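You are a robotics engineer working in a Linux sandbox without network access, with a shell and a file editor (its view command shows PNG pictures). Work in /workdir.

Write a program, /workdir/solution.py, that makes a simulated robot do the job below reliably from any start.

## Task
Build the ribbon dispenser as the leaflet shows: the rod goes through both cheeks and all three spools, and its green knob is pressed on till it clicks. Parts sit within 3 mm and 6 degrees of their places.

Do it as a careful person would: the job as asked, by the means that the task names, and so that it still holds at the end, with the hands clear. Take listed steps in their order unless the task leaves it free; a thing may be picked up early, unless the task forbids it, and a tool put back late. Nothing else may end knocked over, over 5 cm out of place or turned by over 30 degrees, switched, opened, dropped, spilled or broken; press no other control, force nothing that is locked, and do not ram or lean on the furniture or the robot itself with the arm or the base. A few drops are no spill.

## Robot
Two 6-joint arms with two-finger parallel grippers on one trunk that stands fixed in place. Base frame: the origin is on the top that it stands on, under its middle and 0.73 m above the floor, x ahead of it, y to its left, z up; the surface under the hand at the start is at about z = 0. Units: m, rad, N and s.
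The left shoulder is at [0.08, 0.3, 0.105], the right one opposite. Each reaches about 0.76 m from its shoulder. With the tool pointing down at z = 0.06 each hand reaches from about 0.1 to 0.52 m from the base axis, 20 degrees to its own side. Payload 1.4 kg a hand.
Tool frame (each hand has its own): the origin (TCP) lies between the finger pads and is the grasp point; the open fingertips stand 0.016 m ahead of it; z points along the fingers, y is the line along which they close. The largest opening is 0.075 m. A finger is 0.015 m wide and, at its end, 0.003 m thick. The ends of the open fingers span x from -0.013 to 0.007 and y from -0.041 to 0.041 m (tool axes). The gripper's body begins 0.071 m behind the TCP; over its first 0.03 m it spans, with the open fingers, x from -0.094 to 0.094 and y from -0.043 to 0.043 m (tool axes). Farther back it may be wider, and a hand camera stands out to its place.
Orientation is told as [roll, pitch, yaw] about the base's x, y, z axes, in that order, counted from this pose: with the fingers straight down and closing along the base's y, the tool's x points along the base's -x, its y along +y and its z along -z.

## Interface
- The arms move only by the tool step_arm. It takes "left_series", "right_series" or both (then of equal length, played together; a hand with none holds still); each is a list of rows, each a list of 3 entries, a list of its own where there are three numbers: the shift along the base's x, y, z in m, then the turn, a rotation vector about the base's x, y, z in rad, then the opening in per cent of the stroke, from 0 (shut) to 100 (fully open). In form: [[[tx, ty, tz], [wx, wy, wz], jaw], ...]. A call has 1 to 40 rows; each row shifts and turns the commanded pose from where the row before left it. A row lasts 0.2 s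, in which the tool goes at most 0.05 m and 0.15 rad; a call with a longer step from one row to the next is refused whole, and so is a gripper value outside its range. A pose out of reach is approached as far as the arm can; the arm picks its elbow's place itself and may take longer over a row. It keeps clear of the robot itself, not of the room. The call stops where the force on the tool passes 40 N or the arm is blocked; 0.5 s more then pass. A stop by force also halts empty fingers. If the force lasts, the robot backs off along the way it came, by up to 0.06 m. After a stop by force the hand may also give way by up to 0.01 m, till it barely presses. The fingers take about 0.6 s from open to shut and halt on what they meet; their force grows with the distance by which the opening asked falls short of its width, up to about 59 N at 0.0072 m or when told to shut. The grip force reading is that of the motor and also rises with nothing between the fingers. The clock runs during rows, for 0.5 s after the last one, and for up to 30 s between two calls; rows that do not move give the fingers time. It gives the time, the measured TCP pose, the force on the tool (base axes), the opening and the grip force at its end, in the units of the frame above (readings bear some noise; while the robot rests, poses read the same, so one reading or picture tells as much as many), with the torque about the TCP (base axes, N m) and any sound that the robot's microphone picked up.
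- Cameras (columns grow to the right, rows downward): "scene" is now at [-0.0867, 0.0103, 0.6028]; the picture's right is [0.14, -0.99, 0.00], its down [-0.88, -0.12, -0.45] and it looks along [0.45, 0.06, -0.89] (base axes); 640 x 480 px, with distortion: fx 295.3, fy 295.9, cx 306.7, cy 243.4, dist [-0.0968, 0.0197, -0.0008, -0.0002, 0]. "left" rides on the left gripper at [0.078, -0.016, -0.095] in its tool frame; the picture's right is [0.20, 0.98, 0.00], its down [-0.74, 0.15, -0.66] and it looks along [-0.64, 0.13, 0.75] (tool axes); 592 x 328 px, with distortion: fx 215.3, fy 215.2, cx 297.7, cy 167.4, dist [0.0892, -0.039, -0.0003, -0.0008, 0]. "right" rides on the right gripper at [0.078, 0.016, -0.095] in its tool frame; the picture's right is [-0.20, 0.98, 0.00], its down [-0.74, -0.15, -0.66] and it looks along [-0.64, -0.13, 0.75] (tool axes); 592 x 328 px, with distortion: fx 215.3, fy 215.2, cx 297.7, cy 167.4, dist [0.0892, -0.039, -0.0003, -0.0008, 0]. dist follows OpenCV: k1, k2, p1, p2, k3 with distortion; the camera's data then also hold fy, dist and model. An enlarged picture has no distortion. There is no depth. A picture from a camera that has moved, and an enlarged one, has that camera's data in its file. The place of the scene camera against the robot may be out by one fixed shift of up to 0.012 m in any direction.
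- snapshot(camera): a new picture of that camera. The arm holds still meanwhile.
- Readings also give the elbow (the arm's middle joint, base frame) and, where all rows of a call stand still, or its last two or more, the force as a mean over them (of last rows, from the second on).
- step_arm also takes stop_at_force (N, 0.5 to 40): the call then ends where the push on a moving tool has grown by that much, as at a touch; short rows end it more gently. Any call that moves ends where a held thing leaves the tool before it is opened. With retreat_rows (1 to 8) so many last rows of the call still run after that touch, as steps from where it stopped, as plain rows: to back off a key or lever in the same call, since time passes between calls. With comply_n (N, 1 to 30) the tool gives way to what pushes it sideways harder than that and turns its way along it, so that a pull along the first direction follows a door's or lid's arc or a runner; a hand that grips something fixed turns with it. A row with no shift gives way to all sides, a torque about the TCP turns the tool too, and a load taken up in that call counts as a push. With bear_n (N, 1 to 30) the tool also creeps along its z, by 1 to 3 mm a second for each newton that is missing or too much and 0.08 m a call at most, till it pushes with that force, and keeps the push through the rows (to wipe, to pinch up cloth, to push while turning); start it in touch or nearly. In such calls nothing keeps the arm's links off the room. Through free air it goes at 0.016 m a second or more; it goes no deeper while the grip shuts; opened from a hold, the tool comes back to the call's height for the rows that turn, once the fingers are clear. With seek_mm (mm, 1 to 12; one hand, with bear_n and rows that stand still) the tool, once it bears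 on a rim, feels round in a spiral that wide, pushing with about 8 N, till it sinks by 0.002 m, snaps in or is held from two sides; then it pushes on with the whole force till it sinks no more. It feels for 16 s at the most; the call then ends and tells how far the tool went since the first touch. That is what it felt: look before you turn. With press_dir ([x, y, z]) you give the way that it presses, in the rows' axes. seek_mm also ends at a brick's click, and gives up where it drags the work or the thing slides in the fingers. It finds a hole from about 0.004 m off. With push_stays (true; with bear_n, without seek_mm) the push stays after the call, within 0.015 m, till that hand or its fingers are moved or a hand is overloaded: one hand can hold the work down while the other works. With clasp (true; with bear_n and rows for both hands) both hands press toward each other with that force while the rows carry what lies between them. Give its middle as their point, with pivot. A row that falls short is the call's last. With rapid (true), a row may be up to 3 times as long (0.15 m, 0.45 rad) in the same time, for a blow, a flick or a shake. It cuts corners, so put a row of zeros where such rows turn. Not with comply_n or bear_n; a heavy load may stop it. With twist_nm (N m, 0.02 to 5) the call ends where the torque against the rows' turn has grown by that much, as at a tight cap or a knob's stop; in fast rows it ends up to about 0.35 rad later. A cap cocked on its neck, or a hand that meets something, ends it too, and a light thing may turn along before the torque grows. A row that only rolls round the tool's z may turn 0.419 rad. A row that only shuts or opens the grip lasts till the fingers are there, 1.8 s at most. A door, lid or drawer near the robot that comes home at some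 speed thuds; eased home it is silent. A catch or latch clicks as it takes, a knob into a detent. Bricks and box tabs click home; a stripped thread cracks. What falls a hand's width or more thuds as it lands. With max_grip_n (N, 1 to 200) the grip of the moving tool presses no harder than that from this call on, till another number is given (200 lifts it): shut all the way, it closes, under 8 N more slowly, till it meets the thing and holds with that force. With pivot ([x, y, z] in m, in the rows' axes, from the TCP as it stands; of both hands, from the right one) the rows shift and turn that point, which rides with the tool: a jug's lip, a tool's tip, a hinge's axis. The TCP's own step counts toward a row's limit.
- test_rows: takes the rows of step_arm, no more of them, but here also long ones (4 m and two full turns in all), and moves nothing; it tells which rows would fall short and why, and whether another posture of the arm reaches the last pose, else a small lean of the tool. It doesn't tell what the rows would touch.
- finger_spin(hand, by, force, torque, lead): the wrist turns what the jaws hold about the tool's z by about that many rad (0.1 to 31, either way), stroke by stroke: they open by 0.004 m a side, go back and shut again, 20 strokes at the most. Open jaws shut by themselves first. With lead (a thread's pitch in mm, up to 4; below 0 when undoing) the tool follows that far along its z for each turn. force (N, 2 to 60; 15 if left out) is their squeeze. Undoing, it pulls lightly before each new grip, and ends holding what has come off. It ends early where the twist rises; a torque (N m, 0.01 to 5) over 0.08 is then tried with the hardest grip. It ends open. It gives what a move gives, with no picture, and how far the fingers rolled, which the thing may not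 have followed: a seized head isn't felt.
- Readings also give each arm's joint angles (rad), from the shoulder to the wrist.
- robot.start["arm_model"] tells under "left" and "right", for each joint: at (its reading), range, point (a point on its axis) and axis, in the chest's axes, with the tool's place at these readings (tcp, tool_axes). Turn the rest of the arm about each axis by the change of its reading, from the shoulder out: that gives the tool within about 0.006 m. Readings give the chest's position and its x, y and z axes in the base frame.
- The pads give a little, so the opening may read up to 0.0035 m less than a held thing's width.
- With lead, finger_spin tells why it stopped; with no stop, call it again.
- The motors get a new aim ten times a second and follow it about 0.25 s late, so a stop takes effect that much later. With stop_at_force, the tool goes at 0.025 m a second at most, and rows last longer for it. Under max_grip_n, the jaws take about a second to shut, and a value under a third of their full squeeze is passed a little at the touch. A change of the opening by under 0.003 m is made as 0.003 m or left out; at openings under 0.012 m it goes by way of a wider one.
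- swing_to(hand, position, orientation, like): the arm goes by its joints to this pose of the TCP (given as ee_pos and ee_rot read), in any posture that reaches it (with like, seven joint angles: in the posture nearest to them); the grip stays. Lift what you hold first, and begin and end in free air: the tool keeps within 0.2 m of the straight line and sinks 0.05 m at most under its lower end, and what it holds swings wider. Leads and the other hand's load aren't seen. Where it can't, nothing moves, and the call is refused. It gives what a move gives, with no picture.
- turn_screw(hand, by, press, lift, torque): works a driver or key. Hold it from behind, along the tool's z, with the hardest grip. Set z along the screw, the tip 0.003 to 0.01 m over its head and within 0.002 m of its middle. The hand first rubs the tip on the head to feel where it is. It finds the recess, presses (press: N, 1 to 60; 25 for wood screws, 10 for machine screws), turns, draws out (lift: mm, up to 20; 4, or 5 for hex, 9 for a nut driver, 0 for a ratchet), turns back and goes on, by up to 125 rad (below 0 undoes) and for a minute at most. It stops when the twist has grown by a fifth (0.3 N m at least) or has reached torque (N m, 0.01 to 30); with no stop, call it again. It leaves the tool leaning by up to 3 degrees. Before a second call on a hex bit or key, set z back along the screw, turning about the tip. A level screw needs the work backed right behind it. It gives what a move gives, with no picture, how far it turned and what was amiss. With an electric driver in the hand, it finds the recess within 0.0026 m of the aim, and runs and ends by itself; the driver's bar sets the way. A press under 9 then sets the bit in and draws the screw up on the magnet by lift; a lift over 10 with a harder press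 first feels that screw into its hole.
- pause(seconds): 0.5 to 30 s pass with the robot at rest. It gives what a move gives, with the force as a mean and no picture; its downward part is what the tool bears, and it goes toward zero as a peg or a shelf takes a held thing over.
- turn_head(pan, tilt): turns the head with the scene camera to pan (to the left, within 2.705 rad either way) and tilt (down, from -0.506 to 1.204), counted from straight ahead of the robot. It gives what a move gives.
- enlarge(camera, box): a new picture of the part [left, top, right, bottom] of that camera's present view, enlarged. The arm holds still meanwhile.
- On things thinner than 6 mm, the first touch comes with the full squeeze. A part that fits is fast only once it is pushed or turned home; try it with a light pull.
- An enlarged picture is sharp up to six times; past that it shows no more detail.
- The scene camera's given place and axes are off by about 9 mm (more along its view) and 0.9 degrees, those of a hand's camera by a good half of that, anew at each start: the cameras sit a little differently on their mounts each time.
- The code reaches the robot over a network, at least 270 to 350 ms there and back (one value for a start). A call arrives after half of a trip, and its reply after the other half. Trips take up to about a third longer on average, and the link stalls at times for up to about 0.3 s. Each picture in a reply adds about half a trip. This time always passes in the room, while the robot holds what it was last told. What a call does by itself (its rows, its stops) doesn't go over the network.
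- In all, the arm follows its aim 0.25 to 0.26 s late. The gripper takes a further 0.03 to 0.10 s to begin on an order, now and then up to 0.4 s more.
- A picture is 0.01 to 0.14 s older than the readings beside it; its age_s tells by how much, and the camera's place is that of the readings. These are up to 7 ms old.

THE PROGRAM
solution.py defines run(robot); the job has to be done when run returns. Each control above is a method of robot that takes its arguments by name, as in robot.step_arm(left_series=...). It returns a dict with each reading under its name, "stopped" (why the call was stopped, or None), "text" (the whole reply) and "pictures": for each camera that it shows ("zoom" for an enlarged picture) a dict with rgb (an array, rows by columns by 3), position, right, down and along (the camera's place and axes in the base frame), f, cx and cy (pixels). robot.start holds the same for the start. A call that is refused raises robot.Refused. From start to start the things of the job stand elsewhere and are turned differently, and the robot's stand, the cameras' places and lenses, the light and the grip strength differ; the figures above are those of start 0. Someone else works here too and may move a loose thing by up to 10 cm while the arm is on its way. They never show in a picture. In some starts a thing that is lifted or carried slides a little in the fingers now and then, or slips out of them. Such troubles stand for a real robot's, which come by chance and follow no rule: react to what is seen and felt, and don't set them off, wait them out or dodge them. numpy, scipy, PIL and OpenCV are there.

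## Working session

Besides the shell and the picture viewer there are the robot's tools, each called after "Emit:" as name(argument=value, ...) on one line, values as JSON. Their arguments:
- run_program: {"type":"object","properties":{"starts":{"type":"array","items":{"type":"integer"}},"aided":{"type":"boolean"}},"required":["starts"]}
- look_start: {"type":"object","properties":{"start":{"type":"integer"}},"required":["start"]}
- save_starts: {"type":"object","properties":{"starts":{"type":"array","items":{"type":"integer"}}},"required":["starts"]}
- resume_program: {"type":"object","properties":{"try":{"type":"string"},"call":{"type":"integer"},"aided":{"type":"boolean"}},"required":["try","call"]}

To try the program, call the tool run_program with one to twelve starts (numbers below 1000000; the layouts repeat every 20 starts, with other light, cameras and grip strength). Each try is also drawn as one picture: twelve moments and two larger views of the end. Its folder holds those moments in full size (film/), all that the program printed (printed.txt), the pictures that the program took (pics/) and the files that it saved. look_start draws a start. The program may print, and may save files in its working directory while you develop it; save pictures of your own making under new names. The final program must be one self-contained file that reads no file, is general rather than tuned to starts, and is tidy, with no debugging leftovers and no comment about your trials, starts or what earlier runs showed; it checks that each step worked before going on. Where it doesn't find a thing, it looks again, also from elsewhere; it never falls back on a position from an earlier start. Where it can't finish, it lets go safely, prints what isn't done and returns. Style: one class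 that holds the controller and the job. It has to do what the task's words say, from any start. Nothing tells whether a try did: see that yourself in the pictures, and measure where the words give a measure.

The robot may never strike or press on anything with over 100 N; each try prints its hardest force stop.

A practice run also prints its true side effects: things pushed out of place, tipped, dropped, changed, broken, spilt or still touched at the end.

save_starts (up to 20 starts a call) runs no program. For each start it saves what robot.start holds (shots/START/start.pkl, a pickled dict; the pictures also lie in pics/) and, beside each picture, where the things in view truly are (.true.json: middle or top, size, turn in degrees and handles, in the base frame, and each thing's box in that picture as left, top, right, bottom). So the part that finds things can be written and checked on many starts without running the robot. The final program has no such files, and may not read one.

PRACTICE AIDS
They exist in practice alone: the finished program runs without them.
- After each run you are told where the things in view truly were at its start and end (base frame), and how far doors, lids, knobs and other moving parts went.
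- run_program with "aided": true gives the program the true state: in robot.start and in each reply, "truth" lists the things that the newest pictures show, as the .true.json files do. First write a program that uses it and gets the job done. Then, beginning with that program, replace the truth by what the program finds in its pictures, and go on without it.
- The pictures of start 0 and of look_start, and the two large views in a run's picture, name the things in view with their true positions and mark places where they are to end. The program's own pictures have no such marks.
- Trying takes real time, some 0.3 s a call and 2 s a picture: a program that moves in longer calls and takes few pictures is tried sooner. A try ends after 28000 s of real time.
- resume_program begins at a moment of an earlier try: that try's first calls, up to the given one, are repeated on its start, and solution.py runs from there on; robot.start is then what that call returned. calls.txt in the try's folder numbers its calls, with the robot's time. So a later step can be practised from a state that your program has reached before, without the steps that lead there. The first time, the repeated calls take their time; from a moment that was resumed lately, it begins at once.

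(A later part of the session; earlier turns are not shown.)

```bash
cd /workdir && sed -n 1,330p src/g_control.py
```

```text
# ---------------------------------------------------------------- the robot at work

class DispenserBuilder:
    """Keeps a model of the hands and the parts, fits it to what the cameras see and moves by it."""

    def __init__(self, robot):
        self.robot, self.reading = robot, robot.start
        self.shapes, self.things = all_shapes(), {}
        self.grips = {name: grips(name) for name in ("base", *PLACES)}
        self.hands, self.cameras, self.lost, self.overview, self.clicked = {}, {}, {}, None, False
        for name in HANDS:
            hand = self.hands[name] = body(name + " hand", None, None, self.read_pose(name), UNSIGHTED)
            hand.arm = arm_model(robot.start["arm_model"][name], robot.start["chest position"])
            hand.links = body(name + " arm", None, None, frame(), slack(0, 0))
            hand.errors, hand.sighted, hand.opening, hand.load, hand.grip = np.zeros(9), frame(), STROKE, None, None
            hand.command, hand.sag, hand.push, hand.side = hand.local, np.zeros(6), np.zeros(3), np.sign(hand.local[1, 3])
        for name, picture in robot.start["pictures"].items():
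            camera = self.cameras[name] = body(name, None, self.hands.get(name), camera_pose(picture), slack(0, 0))
            camera.picture, camera.table = picture, table_colour(picture["rgb"])
        shoulders = [hand.arm.points[0] for hand in self.hands.values()]
        self.stand = body("stand", stand_shape(shoulders), None, frame(), slack(0, 0))
        self.follow_readings()

    # ------------------------------------------------------------ readings and motion

    def read_pose(self, hand):
        axes = Rotation.from_euler("xyz", self.reading[hand + "_ee_rot"]).as_matrix() @ DOWN
        return frame(self.reading[hand + "_ee_pos"], axes)

    def angles(self, hand):
        return np.array(self.reading[hand + "_joint angles"])[JOINTS]

    def gap(self, hand):
        return self.reading[hand + "_finger_gap"]

    def error_effect(self, hand, angles):
        """How offsets of the six joints and of the arm's foot move the tool away from its reading."""
        return np.c_[forward(self.hands[hand].arm, angles[None])[1][0], np.eye(6, 3)]

    def follow_readings(self):
        for name, hand in self.hands.items():
            error = self.error_effect(name, self.angles(name)) @ hand.errors
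            hand.local = hand.expected = nudge(self.read_pose(name), error)
            travel = np.linalg.norm(twist_to(hand.sighted, hand.local) * np.repeat([3, 0.6], 3))
            hand.slack = UNSIGHTED * min(0.35 + travel, 1)
            hand.shape = hand_shape(self.gap(name), self.cameras[name].local)
            hand.links.shape = arm_shape(hand.arm, self.angles(name))

    def learn_errors(self, name):
        """Puts what a fit has shown of a hand's true pose down to the errors of its arm."""
        hand, effect = self.hands[name], self.error_effect(name, self.angles(name))
        spread = effect * np.r_[[1.0 * DEG] * 6, [2 * MM] * 3] ** 2
        hand.errors = hand.errors + spread.T @ np.linalg.solve(spread @ effect.T, twist_to(hand.expected, hand.local))
        note("   hand", name, show(twist_to(hand.expected, hand.local)), "error", show(twist_to(self.read_pose(name), hand.local)), self.angles(name).tolist(), "%.1f" % (hand.slack[0] / MM))
        hand.expected = hand.sighted = hand.local

    def aims(self, hand, poses):
        """The commands at which the tool truly comes to rest in these poses, pushing with the hand's set force."""
        gripper, read = self.hands[hand], poses
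        for _ in range(3):
            angles, margin = solve_arm(gripper.arm, read)
            angles[margin < -0.3] = self.angles(hand)
            read = [nudge(pose, -self.error_effect(hand, row) @ gripper.errors) for pose, row in zip(poses, angles)]
        free, jacobian, _ = forward(gripper.arm, angles)
        angles = np.clip(angles + gripper.push @ jacobian[:, :3] / STIFFNESS, *(gripper.arm.limits + [0.04, -0.04]).T)
        strained = forward(gripper.arm, angles)[0]
        return [nudge(pose, twist_to(a, b) - gripper.sag) for pose, a, b in zip(read, free, strained)]

    def commands(self, hand, path, pace, shake):
        """Commands that lead through these poses at pace metres a row; a fading shake frees the joints' friction."""
        poses = [self.hands[hand].command]
        for goal in self.aims(hand, path) if path else []:
            last, twist = poses[-1], twist_to(poses[-1], goal)
            count = 1 + int(max(np.linalg.norm(twist[:3]) / pace, np.linalg.norm(twist[3:]) / min(0.14, 12 * pace)))
            poses += [nudge(last, twist * (k + 1) / count) for k in range(count)]
        if shake:
            poses += poses[-1:] * 5
            quiver = self.error_effect(hand, self.angles(hand))[:, :6] @ [1, 1, -1, 1, 1, 1] * shake
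            sizes = [(-1) ** k * min(k, 1, (len(poses) - 1 - k) / 5) for k in range(len(poses))]
            poses = [nudge(pose, size * quiver) for pose, size in zip(poses, sizes)]
        return poses

    def rows(self, hand, poses):
        steps = [twist_to(*pair).tolist() for pair in zip(poses, poses[1:] or poses)]
        return [[step[:3], step[3:], float(100 * self.hands[hand].opening / STROKE)] for step in steps]

    def move(self, paths, pace=0.03, shake=0.0, **options):
        """Leads one hand or both along their paths; tells whether they went all the way."""
        series = {}
        for name, path in paths.items():
            poses = self.commands(name, path, pace, shake)
            series[name + "_series"], self.hands[name].command = self.rows(name, poses), poses[-1]
        length = max(map(len, series.values()))
        for rows in series.values():
            rows += [[[0, 0, 0], [0, 0, 0], rows[-1][2]]] * (length - len(rows))
        for first in range(0, length, 40):
            self.reading = self.robot.step_arm(**{key: rows[first:first + 40] for key, rows in series.items()}, **options)
            short = self.reading["stopped"] or "out of reach" in self.reading["text"]
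            if short:
                for name in paths:
                    self.hands[name].command = self.read_pose(name)
                break
        self.follow_readings()
        return not short

    def route(self, hand, goal, height=0.115):
        """Up, over by the joints at a safe height, and down to the goal."""
        arm, start = self.hands[hand].arm, self.hands[hand].local
        ends = []
        for pose in (start, goal):
            lifts = np.linspace(max(height - pose[2, 3], 0), 0, 8)
            angles, margin = solve_arm(arm, [raised(pose, lift) for lift in lifts])
            ends.append(angles[np.argmax(np.minimum(margin, 0.03))])
        count = 2 + int(np.abs(ends[1] - ends[0]).max() / 0.13)
        return [*forward(arm, np.linspace(*ends, count))[0], goal]

    def meets_body(self, hand, goal):
        """Whether the arm would meet the robot's body on its way to this pose, or to one a little nearer to the body."""
        columns = np.array([np.zeros(3), *(other.arm.points[0] for other in self.hands.values())])
        inward = unit(min((columns - goal[:3, 3]) * [1, 1, 0], key=np.linalg.norm))
        *way, above, goal = self.route(hand, nudge(goal, np.r_[6 * MM * inward, 0, 0, 0]))
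        way = [*way[::2], above, raised(goal, HOVER), goal]
        rows = self.rows(hand, [self.hands[hand].command, *self.aims(hand, way)])
        return "robot's body" in self.robot.test_rows(**{hand + "_series": rows})["text"]

    def park(self, *hands):
        paths = {}
        for hand in hands:
            side = self.hands[hand].side
            goal = frame(self.hands[hand].arm.points[0] * [1, 1, 0] + [0.15, 0.11 * side, 0.13], tool_axes(10 * side, 0))
            if np.linalg.norm(twist_to(self.hands[hand].local, goal)[:3]) > 0.02:
                paths[hand] = self.route(hand, goal)
        if paths:
            self.move(paths, 0.045)

    def watch(self, hand):
        """Brings a free hand to where its camera looks along the base from that hand's end."""
        gripper, middle = self.hands[hand], where(self.things["base"])[:3, 3]
        busy = np.clip((self.hands[other_hand(hand)].local[1, 3] - middle[1]) * gripper.side, 0, 0.08)
        spot = np.array([max(middle[0], 0.27), middle[1] + (0.21 + busy) * gripper.side, 0.115])
        goal = frame(spot, tool_axes(heading(middle - spot) / DEG, 25))
        gripper.opening = STROKE
        if np.linalg.norm(twist_to(gripper.local, goal)[:3]) > 0.03:
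            self.go(hand, self.route(hand, goal), 0.04)

    # ------------------------------------------------------------ looking

    def scene(self):
        robot = [part for hand in self.hands.values() for part in (hand, hand.links)]
        return [*self.things.values(), *robot, self.stand]

    def view(self, camera, points=None, margin=0.015):
        """A new picture, enlarged round the points if there are any."""
        if points is None:
            picture = self.robot.snapshot(camera=camera)["pictures"][camera]
        else:
            box = zoom_box(self.cameras[camera], points, margin)
            picture = self.robot.enlarge(camera=camera, box=box)["pictures"]["zoom"]
        return make_view(picture, self.cameras[camera])

    def calibrate(self, pan):
        """Finds how the hands' cameras sit by their own fingers, and the scene camera by the plates under the arms."""
        scene_camera = self.cameras["scene"]
        self.robot.turn_head(pan=pan, tilt=float(88 * DEG - np.arctan(235 / scene_camera.picture["f"])))
        self.park(*HANDS)
        picture = self.robot.snapshot(camera="scene")["pictures"]["scene"]
        scene_camera.table = table_colour(picture["rgb"])
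        attach(scene_camera, None, camera_pose(picture), slack(10, 0.6))
        views = [make_view(picture, scene_camera)]
        search(views, [self.stand], [self.stand], scene_camera, slack(12, 0.5), (5, 3, 2))
        refine(views, [self.stand], [self.stand], (10, 6, 4))
        ends = self.stand.shape.edges[:, :3]
        self.stand.views = [self.view("scene", ends[side * ends[:, 1] > 0], 0.03) for side in (1, -1)]
        refine(self.stand.views, [self.stand], [self.stand], (20, 10, 5, 3))
        for name, hand in self.hands.items():
            camera = self.cameras[name]
            camera.slack = slack(4, 0.3)
            views = [self.view(name, apply(hand.local, [[0, -0.05, 0], [0, 0.05, 0]]), 0.025)]
            search(views, [hand], [hand], camera, camera.slack)
            refine(views, [hand], [hand])
            attach(camera, hand, where(camera), slack(0, 0))

    def family(self, root):
        return [thing for thing in self.things.values() if rides_on(thing, root)]

    def fit_board(self, board, guess, turns, view):
        """Fits a board, with what it bears, from a guess turned in each way; tells how much the best fit shows."""
        family, fits = self.family(board), []
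        for turn in [*turns, turns[0]]:
            for thing in family:
                thing.local = thing.expected
            board.local = guess @ frame(axes=rot(Z * turn * DEG))
            search([view], family, self.scene(), board, SHIFTED)
            board.expected = board.local
            refine([view], family, self.scene(), free=family)
            fits.append((np.mean([thing.seen for thing in family]), [thing.local for thing in family]))
            if fits[-1][0] == max(fit[0] for fit in fits):
                guess = board.local @ frame(axes=rot(-Z * turn * DEG))
        share, places = max(fits, key=lambda fit: fit[0])
        for thing, place in zip(family, places):
            thing.local = place
        board.expected = board.local
        note("try", board.name, np.array([f[0] for f in fits]), versus(board))
        return share

    def find_board(self, board, camera):
        """Looks for a board on the whole table; gives the enlarged view in which it was found, if any."""
        others = [where(other)[:3, 3] for other in self.things.values() if other.name in BOARDS and other is not board]
        for guess in board_guesses(self.view(camera), board.name):
            if all(np.linalg.norm(guess[:3, 3] - other) > 0.05 for other in others):
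                board.local = guess
                view = self.view(camera, np.vstack([corners(thing) for thing in self.family(board)]), 0.025)
                if self.fit_board(board, guess, (0, 90 if board.name == "rack" else 180), view) > 0.45:
                    return view
        return None

    def survey(self):
        """Finds the base and the holders with their parts, then fixes the scene camera's place by all of them."""
        self.things, views = {}, list(self.stand.views)
        for name in BOARDS:
            board = self.things[name] = body(name, self.shapes[name], None, frame(), ON_TABLE)
            for part, (holder, place, play) in WAITING.items():
                if holder == name:
                    self.things[part] = body(part, self.shapes[part], board, frame(np.array(place) * MM), play)
            views.append(self.find_board(board, "scene"))
            if views[-1] is None:
                raise RuntimeError(f"the {name} is not in sight")
        refine(views, [self.stand, *self.things.values()], self.scene(), (5, 4, 3, 2.5))
        note(fit_report(views[2:], list(self.things.values()), self.scene()))
        for thing in [self.cameras["scene"], *(self.things[name] for name in BOARDS)]:
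            thing.expected = thing.local
        self.cameras["scene"].slack, self.overview = slack(0, 0), self.view("scene")

    def look(self, cameras, root, *parts):
        """Fits a thing with all that it bears, these parts and the hands whose cameras are used to new pictures."""
        standing, scene = self.family(root), self.scene()
        things = standing + [part for part in parts if not rides_on(part, root)]
        views = [self.view(camera, np.vstack([corners(thing) for thing in things])) for camera in cameras]
        for view in views:
            mover = view.camera.parent or root
            before = remember([mover, *standing])
            spreads = [3 * root.slack] * 2 if mover is root else [mover.slack / 2, mover.slack] * 3
            lock_on([view], standing, scene, mover, spreads)
            view.fits = not is_amiss(*standing)
            if not view.fits:
                note("BLIND", fit_report([view], standing, scene))
                restore(before)
        views = [view for view in views if view.fits]
        hands = [view.camera.parent for view in views if view.camera.parent is not None]
        if len(cameras) - len(views) > bool(hands):
            self.follow_readings()
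            raise RuntimeError(f"the {root.name} is not where it was")
        for part in parts:
            lock_on(views, [part], scene, part, [width * part.slack for width in (1, 2.5, 1, 2.5, 4)])
            part.expected = part.local
        refine(views, things, scene, (4, 3, 2.5), things + hands)
        note(fit_report(views, things, scene))
        for name, hand in self.hands.items():
            if any(hand is other for other in hands):
                self.learn_errors(name)
        if root.name in BOARDS:
            root.local = frame(root.local[:3, 3] * [1, 1, 0], rot(Z * heading(root.local[:3, 0])))
        root.expected = root.local
        for part in parts:
            if is_amiss(part):
                raise RuntimeError(f"the {part.name} is not where it was")

    def lose(self, part):
        """Takes a part out of the model till it is found again."""
        self.lost.setdefault(part.name, where(part))
        attach(part, None, frame(-9 * Z), LOOSE)

    def fit_seated(self, part, camera, holder, place, play):
        """Tries a part in a seat, or shifted along it; gives the fit's quality and what the part then is attached by."""
        attach(part, holder, where(holder) @ place, play)
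        view, scene = self.view(camera, corners(part), 0.03), self.scene()
        lock_on([view], [part], scene, part, [play * [stretch, 1, 1, 1, 1, 1] for stretch in (2, 4, 4)])
        free = clearance(corners(part), [other for other in self.family(holder) if other.name in SPOOLS and other is not part])
        return fit_quality(view, part, scene) * (free > -3 * MM or part.name == "rod"), holder, where(part), play

    def find_part(self, part, camera):
        """Looks for a lost part in its seats, and wherever its colour has newly turned up; tells whether it was found."""
        (holder, place, play), base, last = WAITING[part.name], self.things["base"], self.lost[part.name]
        spots = part_guesses(self.view(camera), self.overview, part.name, last[:3, 3], self.scene())
        spots.insert(2, np.r_[last[:2, 3], 0.02])
        along = (inverse(where(base)) @ last)[0, 3] if part.name == "rod" else PLACES[part.name]
        fits = [self.fit_seated(part, camera, self.things[holder], frame(np.array(place) * MM), play),
                self.fit_seated(part, camera, base, frame((along, 0, AXIS)), SEATED[part.name])]
        note("   seats", part.name, [round(fit[0], 2) for fit in fits])
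        while spots and max(fit[0] for fit in fits) < 0.65:
            view = self.view(camera, spots[:1], 0.17 if part.name == "rod" else 0.065)
            quality, pose = fit_loose(view, part, self.scene(), spots.pop(0))
            note(fit_report([view], [part], self.scene()), quality)
            fits.append((quality - 0.03, None, pose, LOOSE))
        quality, *attachment = max(fits, key=lambda fit: fit[0])
        attach(part, *attachment)
        note("FOUND", part.name, camera, round(quality, 2), part.parent and part.parent.name, where(part)[:3, 3] / MM, where(part)[2, :3], versus(part, 99))
        if quality < 0.45:
            self.lose(part)
        return quality >= 0.45

    def lookouts(self):
        """Cameras to search with: first with the arms drawn back, then with one arm after the other over the table."""
        yield "scene"
        for name, hand in self.hands.items():
            for x, y, yaw in ((0.33, 0.16, -55), (0.36, 0.3, 0)):
                self.go(name, self.route(name, frame((x, y * hand.side, 0.15), tool_axes(yaw * hand.side, 5))), 0.04)
                yield name
            yield "scene"
            self.park(name)

    def find(self, thing):
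        finder = self.find_board if thing.name in BOARDS else self.find_part
        if not any(finder(thing, camera) for camera in self.lookouts()):
            raise RuntimeError(f"the {thing.name} is not in sight")
        self.lost.pop(thing.name, None)
        self.park(*HANDS)

    def take_stock(self):
        """Checks with the arms drawn back that everything is where it was left, and looks for what is not."""
        self.park(*HANDS)
        for root in [thing for thing in self.things.values() if thing.parent is None and thing.name not in self.lost]:
            try:
                self.look(["scene"], root)
            except RuntimeError:
                root.seen = 0.0
            if root.name in BOARDS and root.seen < 0.4:
                self.find(root)
```

```bash
cd /workdir && sed -n 330,600p src/g_control.py
```

```text
                self.find(root)
        for name in PLACES:
            if name not in self.lost and is_amiss(self.things[name]):
                self.lose(self.things[name])
        for name in list(self.lost):
            self.find(self.things[name])
        self.overview = self.view("scene")

    # ------------------------------------------------------------ handling parts

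    def easiest(self, hand, name, poses, grip, opening, room=MM / 2):
        """Of these poses of a part, the one at which the hand best manages this grip: its cost and its index."""
        arm, tools = self.hands[hand].arm, np.array(poses) @ grip.pose
        lean, tilt = np.arcsin(np.abs(tools[:, 2, 1]).clip(0, 1)) / DEG, np.arctan2(-tools[:, 2, 0], -tools[:, 2, 2]) / DEG
        upright = np.flatnonzero((lean < (25 if len(poses) > 2 else 45)) & (np.abs(tilt) < 62))
        if not len(upright):
            return np.inf, None
        angles, margin = solve_arm(arm, [raised(tool, lift) for tool in tools[upright] for lift in (0, HOVER)])
        margin = margin.reshape(-1, 2).min(1)
        cost = np.abs(tilt[upright] - grip.tilt) / 40 + lean[upright] / 15 + 2 * ramp(margin, 0.35, 0.05) ** 2 + \
            0.5 * ramp(angles[::2, 2], 2.2, 2.6)
        others = [thing for thing in self.things.values() if not rides_on(thing, self.things[name])] + [self.stand]
        for k in np.argsort(cost):
            if margin[k] > 0.06 and clearance(apply(tools[upright[k]], self.bulk(hand, opening)), others) > room:
                return cost[k], upright[k]
        return np.inf, None

    def bulk(self, hand, opening):
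        if (hand, opening) not in self.shapes:
            self.shapes[hand, opening] = hand_points(opening, self.cameras[hand].local)
        return self.shapes[hand, opening]

    def takes(self, name, start, hands, final):
        """The ways to take a part from this pose; where room is short, the fingers open less and may brush things."""
        starts, ways = equivalents(name, start), []
        for hand in hands:
            for grip in [grip for grip in self.grips[name] if grip.final or not final]:
                for spare, room, extra in ((22, 0.5, 0), (8, -2, 2.5)):
                    opening = min(grip.width + spare * MM, STROKE)
                    cost, first = self.easiest(hand, name, starts, grip, opening, room * MM)
                    if cost < np.inf:
                        ways.append(SimpleNamespace(cost=cost + extra + grip.cost, hand=hand, grip=grip, opening=opening,
                                                    start=starts[first], turn=inverse(start) @ starts[first]))
                        break
        return ways

    def best_carry(self, name, takes, goal):
        """Of these ways to take a part, the easiest one that also brings it to this pose, if there is one."""
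        goals, carries = equivalents(name, goal), []
        for take in takes:
            cost, last = self.easiest(take.hand, name, goals, take.grip, take.grip.width + 0.005, -MM / 2)
            if cost < np.inf:
                carries.append(SimpleNamespace(**{**vars(take), "cost": take.cost + 2 * cost, "goal": goals[last]}))
        for carry in sorted(carries, key=lambda carry: carry.cost):
            if not any(self.meets_body(carry.hand, pose @ carry.grip.pose) for pose in (carry.start, carry.goal)):
                return carry
        return None

    def holds(self, hand):
        return self.hands[hand].load is not None and self.gap(hand) > 0.4 * self.hands[hand].grip.width

    def go(self, hand, path, pace=0.03, **options):
        """Moves a hand and makes sure that it got there with its load."""
        arrived = self.move({hand: path}, pace, **options)
        if self.hands[hand].load is not None and not self.holds(hand):
            raise RuntimeError(f"the {self.hands[hand].load.name} has left the hand")
        if not arrived or path and np.linalg.norm(twist_to(self.hands[hand].local, path[-1])[:3]) > 0.02:
            raise RuntimeError(f"the {hand} hand did not get to its place")

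    def settle(self, hand, pose, shake=0.014):
        """Brings a hand to rest and learns how far from its command it hangs."""
        self.go(hand, [pose], 0.006, shake=shake)
        sag = np.clip(twist_to(self.hands[hand].command, self.read_pose(hand)), -MOST_SAG, MOST_SAG)
        self.hands[hand].sag += (0.6 if shake else 0.45) * (sag - self.hands[hand].sag)
        note("   sag", show(self.hands[hand].sag), "miss", show(twist_to(pose, self.hands[hand].local)))

    def set_fingers(self, hand, opening, **options):
        self.hands[hand].opening = opening
        self.move({hand: []}, **options)

    def pick(self, name, carry):
        """Takes hold of a part. A grip counts as less easy each time it is tried, so that others get their turn."""
        thing, hand, grip = self.things[name], self.hands[carry.hand], carry.grip
        root, above = lineage(thing)[-1], 4 * MM * (name == "knob")

        def aim():
            return where(thing) @ carry.turn @ grip.pose

        hand.opening, grip.cost = STROKE, grip.cost + 0.4
        self.go(carry.hand, self.route(carry.hand, raised(aim(), HOVER + 0.015)), 0.04)
        self.settle(carry.hand, raised(aim(), HOVER + 0.015))
        self.look(["scene", carry.hand], root, *lineage(thing)[:-1])
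        hand.opening = carry.opening
        self.go(carry.hand, [raised(aim(), HOVER), raised(aim(), above)], 0.006)
        self.look([carry.hand], root)
        self.go(carry.hand, [raised(aim(), above)], 0.006, shake=0.009)
        if above:
            self.set_fingers(carry.hand, grip.width + 3 * MM)
            self.go(carry.hand, [aim()], 0.002, shake=0.004)
        self.set_fingers(carry.hand, 0, max_grip_n=200 if name in ("rod", "knob") else 40)
        if abs(self.gap(carry.hand) - grip.width + MM) > 4 * MM:
            raise RuntimeError(f"the fingers missed the {name}")
        hand.load, hand.grip, hand.source = thing, grip, (thing.parent, thing.local @ carry.turn)
        held = inverse(hand.local) @ where(thing) @ carry.turn
        held = frame(axes=turn_between((held @ grip.pose)[:3, 1], Y)) @ held
        held[1, 3] -= (held @ grip.pose)[1, 3]
        closing = np.abs(grip.pose[:3, 1]) > 0.5
        turn = np.where(closing, 2 if name == "knob" else 5, grip.play) * [name in (*CHEEKS, "base"), 1, 1]
        attach(thing, hand, hand.local @ held, slack(np.where(closing, 0.5, 3), turn))

    def tool_for(self, hand, pose):
        """The tool's pose that brings its load to this pose."""
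        return pose @ inverse(self.hands[hand].load.local)

    def release(self, *hands):
        """Eases the hands off their loads, opens them a little and draws them up."""
        self.move({hand: [self.hands[hand].local] for hand in hands}, 0.004)
        for hand in hands:
            self.hands[hand].opening, self.hands[hand].load = min(self.gap(hand) + 0.008, STROKE), None
        self.move({hand: [] for hand in hands})
        self.move({hand: [raised(self.hands[hand].local, HOVER + 0.01)] for hand in hands}, 0.012)

    # ------------------------------------------------------------ the job

    def obstacles(self):
        """Boxes round the head's pole and round all else that stands on the table beside the base."""
        found = [(np.zeros(2), 0.0, np.array([0.045, 0.045]), 0.3)]
        for root in [thing for thing in self.things.values() if thing.parent is None and thing.name != "base"]:
            yaw = heading(root.local[:3, 0])
            points = np.vstack([corners(thing) for thing in self.family(root)]) @ rot(Z * yaw)
            low, high = points.min(0), points.max(0)
            found.append(((rot(Z * yaw) @ (low + high))[:2] / 2, yaw, (high - low)[:2] / 2, high[2]))
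        return found

    def base_move(self, start, end, obstacles):
        """The hand, grip and way that bring the base to its work place, or as near it as one grip can."""
        carries, short = [], wrap(end[2] - start[2])
        for turn in (short, short - np.sign(short) * 2 * np.pi):
            way, tops = base_way(start, np.r_[end[:2], start[2] + turn], obstacles)
            lift = np.clip(tops[tops < 0.2].max(initial=0) + 0.012, 0.03, 0.085)
            poses = [frame((x, y, lift), rot(Z * yaw)) for x, y, yaw in [start, *way]]
            for take in self.takes("base", self.things["base"].local, HANDS, True):
                margin = np.minimum.accumulate(solve_arm(self.hands[take.hand].arm, np.array(poses) @ take.grip.pose)[1])
                stops = np.flatnonzero((margin[1:] > 0.1) & ((tops == 0) | (np.arange(len(way)) == len(way) - 1)))
                for last in stops[-1:]:
                    rest = np.abs(way[last] - way[-1]) @ [10, 10, 1]
                    take.cost = 0.2 * take.cost + 10 * (rest > 1e-6) + rest + 0.3 * abs(turn) + 20 * lift - \
                        min(margin[last + 1], 0.4)
                    take.poses = poses[:last + 2]
                    carries.append(take)
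        for carry in sorted(carries, key=lambda carry: carry.cost):
            if not self.meets_body(carry.hand, carry.start @ carry.grip.pose):
                return carry
        raise RuntimeError("the base is out of reach")

    def place_base(self):
        """Lays the base across between the arms, so that one hand can work at each of its ends."""
        base = self.things["base"]
        leeway = np.array([0.015, 0.015, 8 * DEG]) * (2 if len(self.family(base)) > 1 else 1)
        for _ in range(4):
            obstacles = self.obstacles()
            start, end = np.r_[base.local[:2, 3], heading(base.local[:3, 0])], work_place(obstacles)
            if (np.abs(wrap(end - start)) < leeway).all():
                return
            carry = self.base_move(start, end, obstacles)
            note("base", start, end, carry.hand, carry.cost, carry.poses[-1][:3, 3])
            self.park(other_hand(carry.hand))
            self.pick("base", carry)
            down = raised(carry.poses[-1], -carry.poses[-1][2, 3])
            path = [carry.poses[0], *carry.poses[:0:-2][::-1]]
            self.go(carry.hand, [self.tool_for(carry.hand, pose) for pose in path], 0.018)
            self.go(carry.hand, [self.tool_for(carry.hand, raised(down, -2 * MM))], 0.006)
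            attach(base, None, down, ON_TABLE)
            self.release(carry.hand)
            self.take_stock()
        raise RuntimeError("the base could not be brought between the arms")

    def in_base(self, name):
        return inverse(where(self.things["base"])) @ where(self.things[name])

    def stations(self, name):
        """Free places where a part can be put down, the best first: the holder there, if any, and the pose on it."""
        points = np.vstack([part.corners for part in self.shapes[name].solids])
        points = np.vstack([points, (points + points[::-1]) / 2])
        for holder, place in holder_places(name):
            others = [thing for thing in self.things.values() if thing.name not in (name, holder)]
            if clearance(apply(where(self.things[holder]) @ place, points), others) > 2 * MM:
                yield self.things[holder], place
        room = table_room(self.view("scene"))
        for pose in table_places(name, points):
            if room[tuple(((apply(pose, points)[:, :2] - MAP_LOW) / CELL).astype(int).T)].min() > 0.018:
                yield None, pose

    def lift(self, name, carry):
        note("carry", name, carry.hand, carry.cost, "grip", self.grips[name].index(carry.grip) if 0 else [g is carry.grip for g in self.grips[name]].index(True), carry.opening)
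        self.park(other_hand(carry.hand))
        self.pick(name, carry)
        self.go(carry.hand, [raised(self.hands[carry.hand].local, 0.02)], 0.005)

    def set_down(self, hand, holder, place):
        """Lowers the hand's load to a place on a holder or on the table till it bears there, and lets it go."""
        load = self.hands[hand].load
        self.go(hand, self.route(hand, self.tool_for(hand, raised(where(holder) @ place, HOVER)), 0.13))
        self.settle(hand, self.tool_for(hand, raised(where(holder) @ place, HOVER - 0.01)))
        if holder is not None:
            self.look(["scene", hand], holder, load)
        pose = where(holder) @ place
        for up in np.arange(9, -16, -3) * MM:
            self.go(hand, [self.tool_for(hand, raised(pose, up))], 0.003)
            if where(load)[2, 3] > pose[2, 3] + up + 3 * MM:
                break
        attach(load, holder, pose, LOOSE if holder is None else IN_TROUGH)
        self.release(hand)

    def bring_near(self, name, goal, hands):
        """Puts a part where one of these hands can take it in a grip that suits its goal, or else nearer to that."""
        self.park(*HANDS)
        takes, plans = self.takes(name, where(self.things[name]), HANDS, False), []
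        for rank, (holder, place) in zip(range(150), self.stations(name)):
            carry = self.best_carry(name, takes, where(holder) @ place)
            if carry:
                onward = self.best_carry(name, self.takes(name, carry.goal, hands, True), goal)
                plans.append((carry.cost + (onward.cost if onward else 100) + (holder is None) + 0.02 * rank, carry, holder))
            if sum(plan[0] < 100 for plan in plans) == 10:
                break
        if not plans:
            raise RuntimeError(f"the {name} is out of reach")
        _, carry, holder = min(plans, key=lambda plan: plan[0])
        note("station", name, carry.hand, holder and holder.name, carry.goal[:3, 3] / MM, carry.goal[:3, 0], np.sort([plan[0] for plan in plans])[:6])
        self.lift(name, carry)
        self.set_down(carry.hand, holder, inverse(where(holder)) @ carry.goal)
        self.take_stock()

    def fetch(self, name, seat, hands):
        """Picks a part up in a grip that suits this pose in the base's frame; gives the hand and the pose."""
        base = self.things["base"]
        for _ in range(3):
            carry = self.best_carry(name, self.takes(name, where(self.things[name]), hands, True), where(base) @ seat)
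            if carry:
                seat = inverse(where(base)) @ carry.goal
                self.lift(name, carry)
                return carry.hand, seat
            self.bring_near(name, where(base) @ seat, hands)
        raise RuntimeError(f"the {name} cannot be taken in a grip that suits its place")

    def lower_cheek(self, hand, holder, seat):
        """Sets one corner of the tab into the slot, feeling across for it, then rights the cheek and pushes it home."""
        corner = frame(np.array([0, 20, -HOLE - TAB]) * MM)
        goal, outward = where(holder) @ seat @ corner, np.sign(seat[0, 3] * seat[0, 0])

        def poses(*stops):
            return [self.tool_for(hand, goal @ frame(np.array([x * outward, y, z]) * MM, rot(-X * lean * DEG))
                                  @ inverse(corner)) for x, y, z, lean in stops]

        self.go(hand, poses((1.5, -3, 28, 9)), 0.005)
        for across in (0.5, -1.2, 2, -2.5):
            self.go(hand, poses((across, -3, 14, 9), (across, -3, 5.5, 9)), 0.002, shake=0.008)
            note("   corner", show(twist_to(frame(), inverse(goal) @ where(self.hands[hand].load) @ corner)))
            if (inverse(goal) @ where(self.hands[hand].load) @ corner)[2, 3] < 8 * MM:
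                break
        self.go(hand, poses((0, 3.5, 6, 9), (0, 3.5, 5, 3), (0, 3, 1, 1), (0, -2, -3, -1), (0, 0, -3, 0)), 0.0015, shake=0.008)

    def insert(self, hand, holder, seat, cameras):
        """Sets a cheek into a slot or a spool into its bay, and lets it go once it is seen to sit there."""
        load = self.hands[hand].load
        self.go(hand, self.route(hand, self.tool_for(hand, raised(where(holder) @ seat, HOVER + 0.005)), 0.14))
        if other_hand(hand) in cameras:
            self.watch(other_hand(hand))
        for _ in range(5):
            self.settle(hand, self.tool_for(hand, raised(where(holder) @ seat, HOVER)))
            self.look(cameras, holder, load)
```

```bash
cd /workdir && sed -n 600,860p src/g_control.py
```

```text
            self.look(cameras, holder, load)
            if load.name in CHEEKS:
                self.lower_cheek(hand, holder, seat)
            else:
                path = [self.tool_for(hand, raised(where(holder) @ seat, up * MM)) for up in (25, -2.5)]
                self.go(hand, path, 0.003, shake=0.008)
            self.go(hand, [self.hands[hand].local], 0.004)
            self.look(cameras, holder, load)
            miss = twist_to(where(holder) @ seat, where(load))
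            note("SEAT", load.name, show(miss))
            if np.linalg.norm(miss[:3]) < 3 * MM and miss[2] < 1.5 * MM:
                attach(load, holder, where(holder) @ seat, SEATED[load.name])
                return self.release(hand)
        raise RuntimeError(f"the {load.name} does not go into its place")

    def fit_part(self, name):
        hand, seat = self.fetch(name, frame((PLACES[name], 0, AXIS)), HANDS)
        self.insert(hand, self.things["base"], seat, CAMERAS)

    def rod_at(self, tip, aside=(0, 0)):
        """The right tool's pose that holds the rod's tip at this x and this far aside from the axis (mm).

        The head is kept a little high: the near cheek rises with it, where a low head would lever the tip up."""
        swing = rot(np.cross(-X, [0, aside[0], aside[1] - 1.5]) * MM / ROD)
        place = frame((tip * MM + ROD, 0, AXIS + 1.7 * MM), swing @ self.hands["right"].roll)
        return self.tool_for("right", where(self.things["base"]) @ place)

    def rod_tip(self):
        """Where the rod's tip is: along the dispenser's axis and off it (mm)."""
        return (apply(self.in_base("rod"), -ROD * X) - AXIS * Z) / MM

    def slide(self, hand, pose_at, start, end, aside):
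        """Leads a hand along the dispenser's axis in short steps, so that it keeps its line."""
        for x in np.linspace(start, end, 2 + int(abs(end - start) / 3))[1:]:
            self.settle(hand, pose_at(x, aside), 0.0)

    def slide_rod(self, tip, aside=(0, 0), cameras=("scene", "left")):
        self.slide("right", self.rod_at, self.rod_tip()[0], tip, aside)
        self.look(cameras, self.things["base"], self.things["rod"])
        note("TIP", tip, aside, self.rod_tip(), self.in_base("rod")[1:3, 0] / DEG, self.things["base"].local[:2, 3] / MM)
        return self.rod_tip()[0] < tip + 3.5

    def push_rod(self):
        """Pushes the rod in hole by hole; where it misses one, it draws back and tries again a little aside."""
        hand = self.hands["right"]
        for before, behind in HOLES:
            if self.rod_tip()[0] < behind:
                continue
            for aside in PECKS:
                if self.rod_tip()[0] > before + 2:
                    self.slide_rod(before, aside)
                sag = hand.sag.copy()
                if self.slide_rod(behind, aside):
                    break
                hand.sag = sag
                self.go("right", [self.rod_at(before + 8, aside)], 0.003)
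            else:
                raise RuntimeError("the rod does not go through")
        self.slide_rod(-81)

    def rod_entered(self):
        tip = self.rod_tip()
        return -95 < tip[0] < 72 and np.linalg.norm(tip[1:]) < 8 and self.in_base("rod")[0, 0] > 0.97

    def hold_rod(self):
        """Takes the rod by its head as it lies in the holes."""
        pose = where(self.things["rod"])
        carry = self.best_carry("rod", self.takes("rod", pose, ["right"], True), pose)
        if not carry:
            raise RuntimeError("the rod's head is out of reach")
        self.pick("rod", carry)
        self.hands["right"].roll = turn_between(self.in_base("rod")[:3, 0], X) @ self.in_base("rod")[:3, :3]

    def thread_rod(self):
        base, rod, entered = self.things["base"], self.things["rod"], self.rod_entered()
        if entered:
            self.hold_rod()
        else:
            self.hands["right"].roll = self.fetch("rod", frame((0.088 + ROD, 0, AXIS)), ["right"])[1][:3, :3]
            self.go("right", self.route("right", self.rod_at(100), 0.09))
        self.hands["left"].opening = STROKE
        beyond = frame(np.minimum(base.local[:3, 3] + [0.12, 0.02, 0.12], 0.38), tool_axes(-115, 35))
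        self.go("left", self.route("left", beyond), 0.04)
        checkpoint(self, "rod held")
        for tip in [self.rod_tip()[0]] if entered else (92, 83, 75):
            self.slide_rod(tip, cameras=CAMERAS)
        rod.slack = ROD_GUIDED
        self.push_rod()
        attach(rod, base, where(base) @ frame((PLACES["rod"] + 2 * MM, 0, ROD_HEIGHT)), IN_HOLES)
        self.release("right")

    def knob_at(self, depth, aside=(0, 0)):
        """The left tool's pose that holds the knob this deep on the rod's tip, and this far from the axis (mm)."""
        place = frame(np.array([self.rod_tip()[0] + depth - 11, *aside]) * MM + AXIS * Z, self.hands["left"].roll)
        return self.tool_for("left", where(self.things["base"]) @ place)

    def knob_depth(self):
        note("KNOB", apply(self.in_base("rod"), -ROD * X) / MM - [0, 0, AXIS / MM], apply(self.in_base("knob"), 11 * MM * X) / MM - [0, 0, AXIS / MM], self.in_base("knob")[1:3, 0] / DEG, self.things["base"].local[:2, 3] / MM)
        return apply(self.in_base("knob"), 11 * MM * X)[0] / MM - self.rod_tip()[0]

    def slip_knob_on(self):
        """Tries the knob's mouth on the rod's tip and round it till it slips on."""
        hand, base, rod, knob = self.hands["left"], *(self.things[name] for name in ("base", "rod", "knob"))
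        for aside in PECKS:
            self.settle("left", self.knob_at(-13, aside))
            self.look(["scene", "left"], base, rod, knob)
            self.slide("left", self.knob_at, self.knob_depth(), -4, aside)
            self.look(["scene", "left"], base, rod, knob)
            sag = hand.sag.copy()
            self.slide("left", self.knob_at, self.knob_depth(), 6, aside)
            if self.knob_depth() > 3:
                return
            hand.sag = sag
        raise RuntimeError("the knob does not find the rod's tip")

    def squeeze(self):
        """Presses the hands toward each other, harder and harder till the knob clicks, and keeps them in line."""
        along = where(self.things["base"])[:3, 0]
        goals = {name: hand.local for name, hand in self.hands.items()}
        sags = {name: hand.sag.copy() for name, hand in self.hands.items()}
        force, rise, self.clicked = 0.0, 2.0, False
        while force > 0 or rise > 0:
            force = max(force + rise, 0)
            for name, hand in self.hands.items():
                stray = twist_to(goals[name], hand.local)
                ahead = np.r_[along * (stray[:3] @ along), 0, 0, 0]
                goals[name] = nudge(goals[name], ahead * (name == "left"))
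                hand.sag, hand.push = hand.sag + 0.4 * (stray - ahead), along * force * hand.side
            pressed = self.move({name: [goal] for name, goal in goals.items()}, 0.005)
            note("PRESS", force, *[show(twist_to(goals[name], self.hands[name].local)) for name in HANDS])
            self.clicked |= any(sound in str(self.reading.get("heard")) for sound in ("snap", "click"))
            if self.clicked or force >= 30 or not pressed:
                force, rise = force * pressed, -4.0
        for name, hand in self.hands.items():
            hand.sag, hand.push = sags[name], np.zeros(3)

    def press_knob(self):
        base, rod, knob = (self.things[name] for name in ("base", "rod", "knob"))
        _, seat = self.fetch("knob", frame((PLACES["knob"] - 0.025, 0, AXIS)), ["left"])
        self.hands["left"].roll = seat[:3, :3]
        self.go("left", self.route("left", self.knob_at(-30)))
        self.hold_rod()
        rod.slack, short = ROD_GUIDED, self.in_base("rod")[0, 3] - PLACES["rod"] + MM
        self.go("right", [nudge(self.hands["right"].local, np.r_[-short * where(base)[:3, 0], 0, 0, 0])], 0.002, shake=0.01)
        checkpoint(self, "both held")
        self.slip_knob_on()
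        self.squeeze()
        if not self.clicked:
            raise RuntimeError("the knob does not click")
        for part in (rod, knob):
            attach(part, base, where(base) @ frame((PLACES[part.name] + MM, 0, ROD_HEIGHT)), IN_HOLES)
        self.release(*HANDS)

    def missing(self):
        """The parts that are still to be fitted, in their order."""
        return [name for name in PLACES if name not in self.things or self.things[name].parent is not self.things["base"]
                or abs(self.in_base(name)[0, 3] - PLACES[name]) > 7 * MM or name == "knob" and not self.clicked]

    def build(self):
        self.place_base()
        for name in self.missing():
            checkpoint(self, name)
            if name == "rod":
                self.thread_rod()
            elif name == "knob":
                self.press_knob()
            else:
                self.fit_part(name)

    def misfits(self):
        """Measures the dispenser from above and from both ends; gives the parts that are off their places."""
        parts = [self.things[name] for name in PLACES]
        for hand in HANDS:
            self.watch(hand)
        for part in parts:
            part.slack = slack(1.5, (2 * (part.name in CHEEKS), 2, 2))
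        self.look(CAMERAS, self.things["base"])
        self.park(*HANDS)
        places = {name: self.in_base(name) for name in PLACES}
        note("FINAL", *[name + show(np.r_[place[:3, 3] - (PLACES[name], 0, AXIS), 0, place[1:3, 0]]) for name, place in places.items()])
        return [name for name, place in places.items() if is_amiss(self.things[name]) or abs(place[0, 0]) < np.cos(6 * DEG)
                or np.linalg.norm(place[:3, 3] - (PLACES[name], 0, AXIS)) > 3 * MM]

    # ------------------------------------------------------------ setbacks

    def draw_out(self, hand):
        """Draws the rod or the knob back along the dispenser's axis till it is free."""
        load, along = self.hands[hand].load, where(self.things["base"])[:3, 0]
        if load.name == "rod" and self.rod_entered():
            self.slide(hand, self.rod_at, self.rod_tip()[0], 85, (0, 0))
        elif load.name == "knob" and np.linalg.norm(self.in_base("knob")[:3, 3] - (PLACES["knob"], 0, AXIS)) < 0.025:
            self.go(hand, [nudge(self.hands[hand].local, np.r_[-0.025 * along, 0, 0, 0])], 0.002)

    def put_back(self, hand, by_sight):
        """Returns the hand's load to where it was taken, by sight or else by touch alone."""
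        load, (holder, place), base = self.hands[hand].load, self.hands[hand].source, self.things["base"]
        if load.name == "rod" and self.rod_entered() and (holder is base or not by_sight):
            attach(load, base, where(load), IN_HOLES)
            return self.release(hand)
        self.draw_out(hand)
        if load is base:
            self.go(hand, [raised(self.hands[hand].local, -where(base)[2, 3])], 0.004)
        elif not by_sight:
            self.set_down(hand, None, where(holder) @ place)
        elif holder is not None and (load.name in CHEEKS or holder is base):
            self.insert(hand, holder, place, ("scene", hand))
        else:
            self.set_down(hand, holder, place)

    def let_go(self):
        """Frees both hands after a setback; what has got away from them is marked as lost."""
        for name, hand in self.hands.items():
            hand.sag, hand.push, hand.sighted = np.zeros(6), np.zeros(3), frame()
            if hand.load is None and hand.local[2, 3] < 0.1:
                self.release(name)
        self.park(*[name for name, hand in self.hands.items() if hand.load is None])
        for name, hand in self.hands.items():
            for by_sight in (True, False):
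                try:
                    if self.holds(name):
                        self.go(name, [hand.local], 0.004)
                        self.put_back(name, by_sight)
                except (RuntimeError, self.robot.Refused) as setback:
                    note("TROUBLE in put_back:", setback)
                    print(f"While putting back: {setback}.")
            if hand.load is self.things.get("base") and hand.load is not None:
                pose = where(hand.load)
                attach(hand.load, None, frame(pose[:3, 3] * [1, 1, 0], rot(Z * heading(pose[:3, 0]))), ON_TABLE)
            elif hand.load is not None:
                self.lose(hand.load)
            if hand.load is not None:
                self.release(name)
            self.park(name)

    def work(self):
        """Builds the dispenser; after each setback it frees the hands, takes stock and goes on from what it finds."""
        for attempt in range(ATTEMPTS):
            try:
                if self.overview is None:
                    self.calibrate((0.0, 0.12, -0.12)[attempt % 3])
                    self.survey()
                else:
                    self.take_stock()
                if not self.missing():
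                    misfits = self.misfits()
                    print(f"Not seen to sit right: {', '.join(misfits)}." if misfits else "The dispenser is built.")
                    return
                self.build()
            except (RuntimeError, ValueError, IndexError, self.robot.Refused) as setback:
                note("TROUBLE", repr(setback), trace_text(setback))
                checkpoint(self, "trouble")
                print(f"Setback: {setback}.")
                self.let_go()
        self.park(*HANDS)
        print(f"Not done: {', '.join(self.missing()) or 'the last check'}.")


def run(robot):
    DispenserBuilder(robot).work()
```

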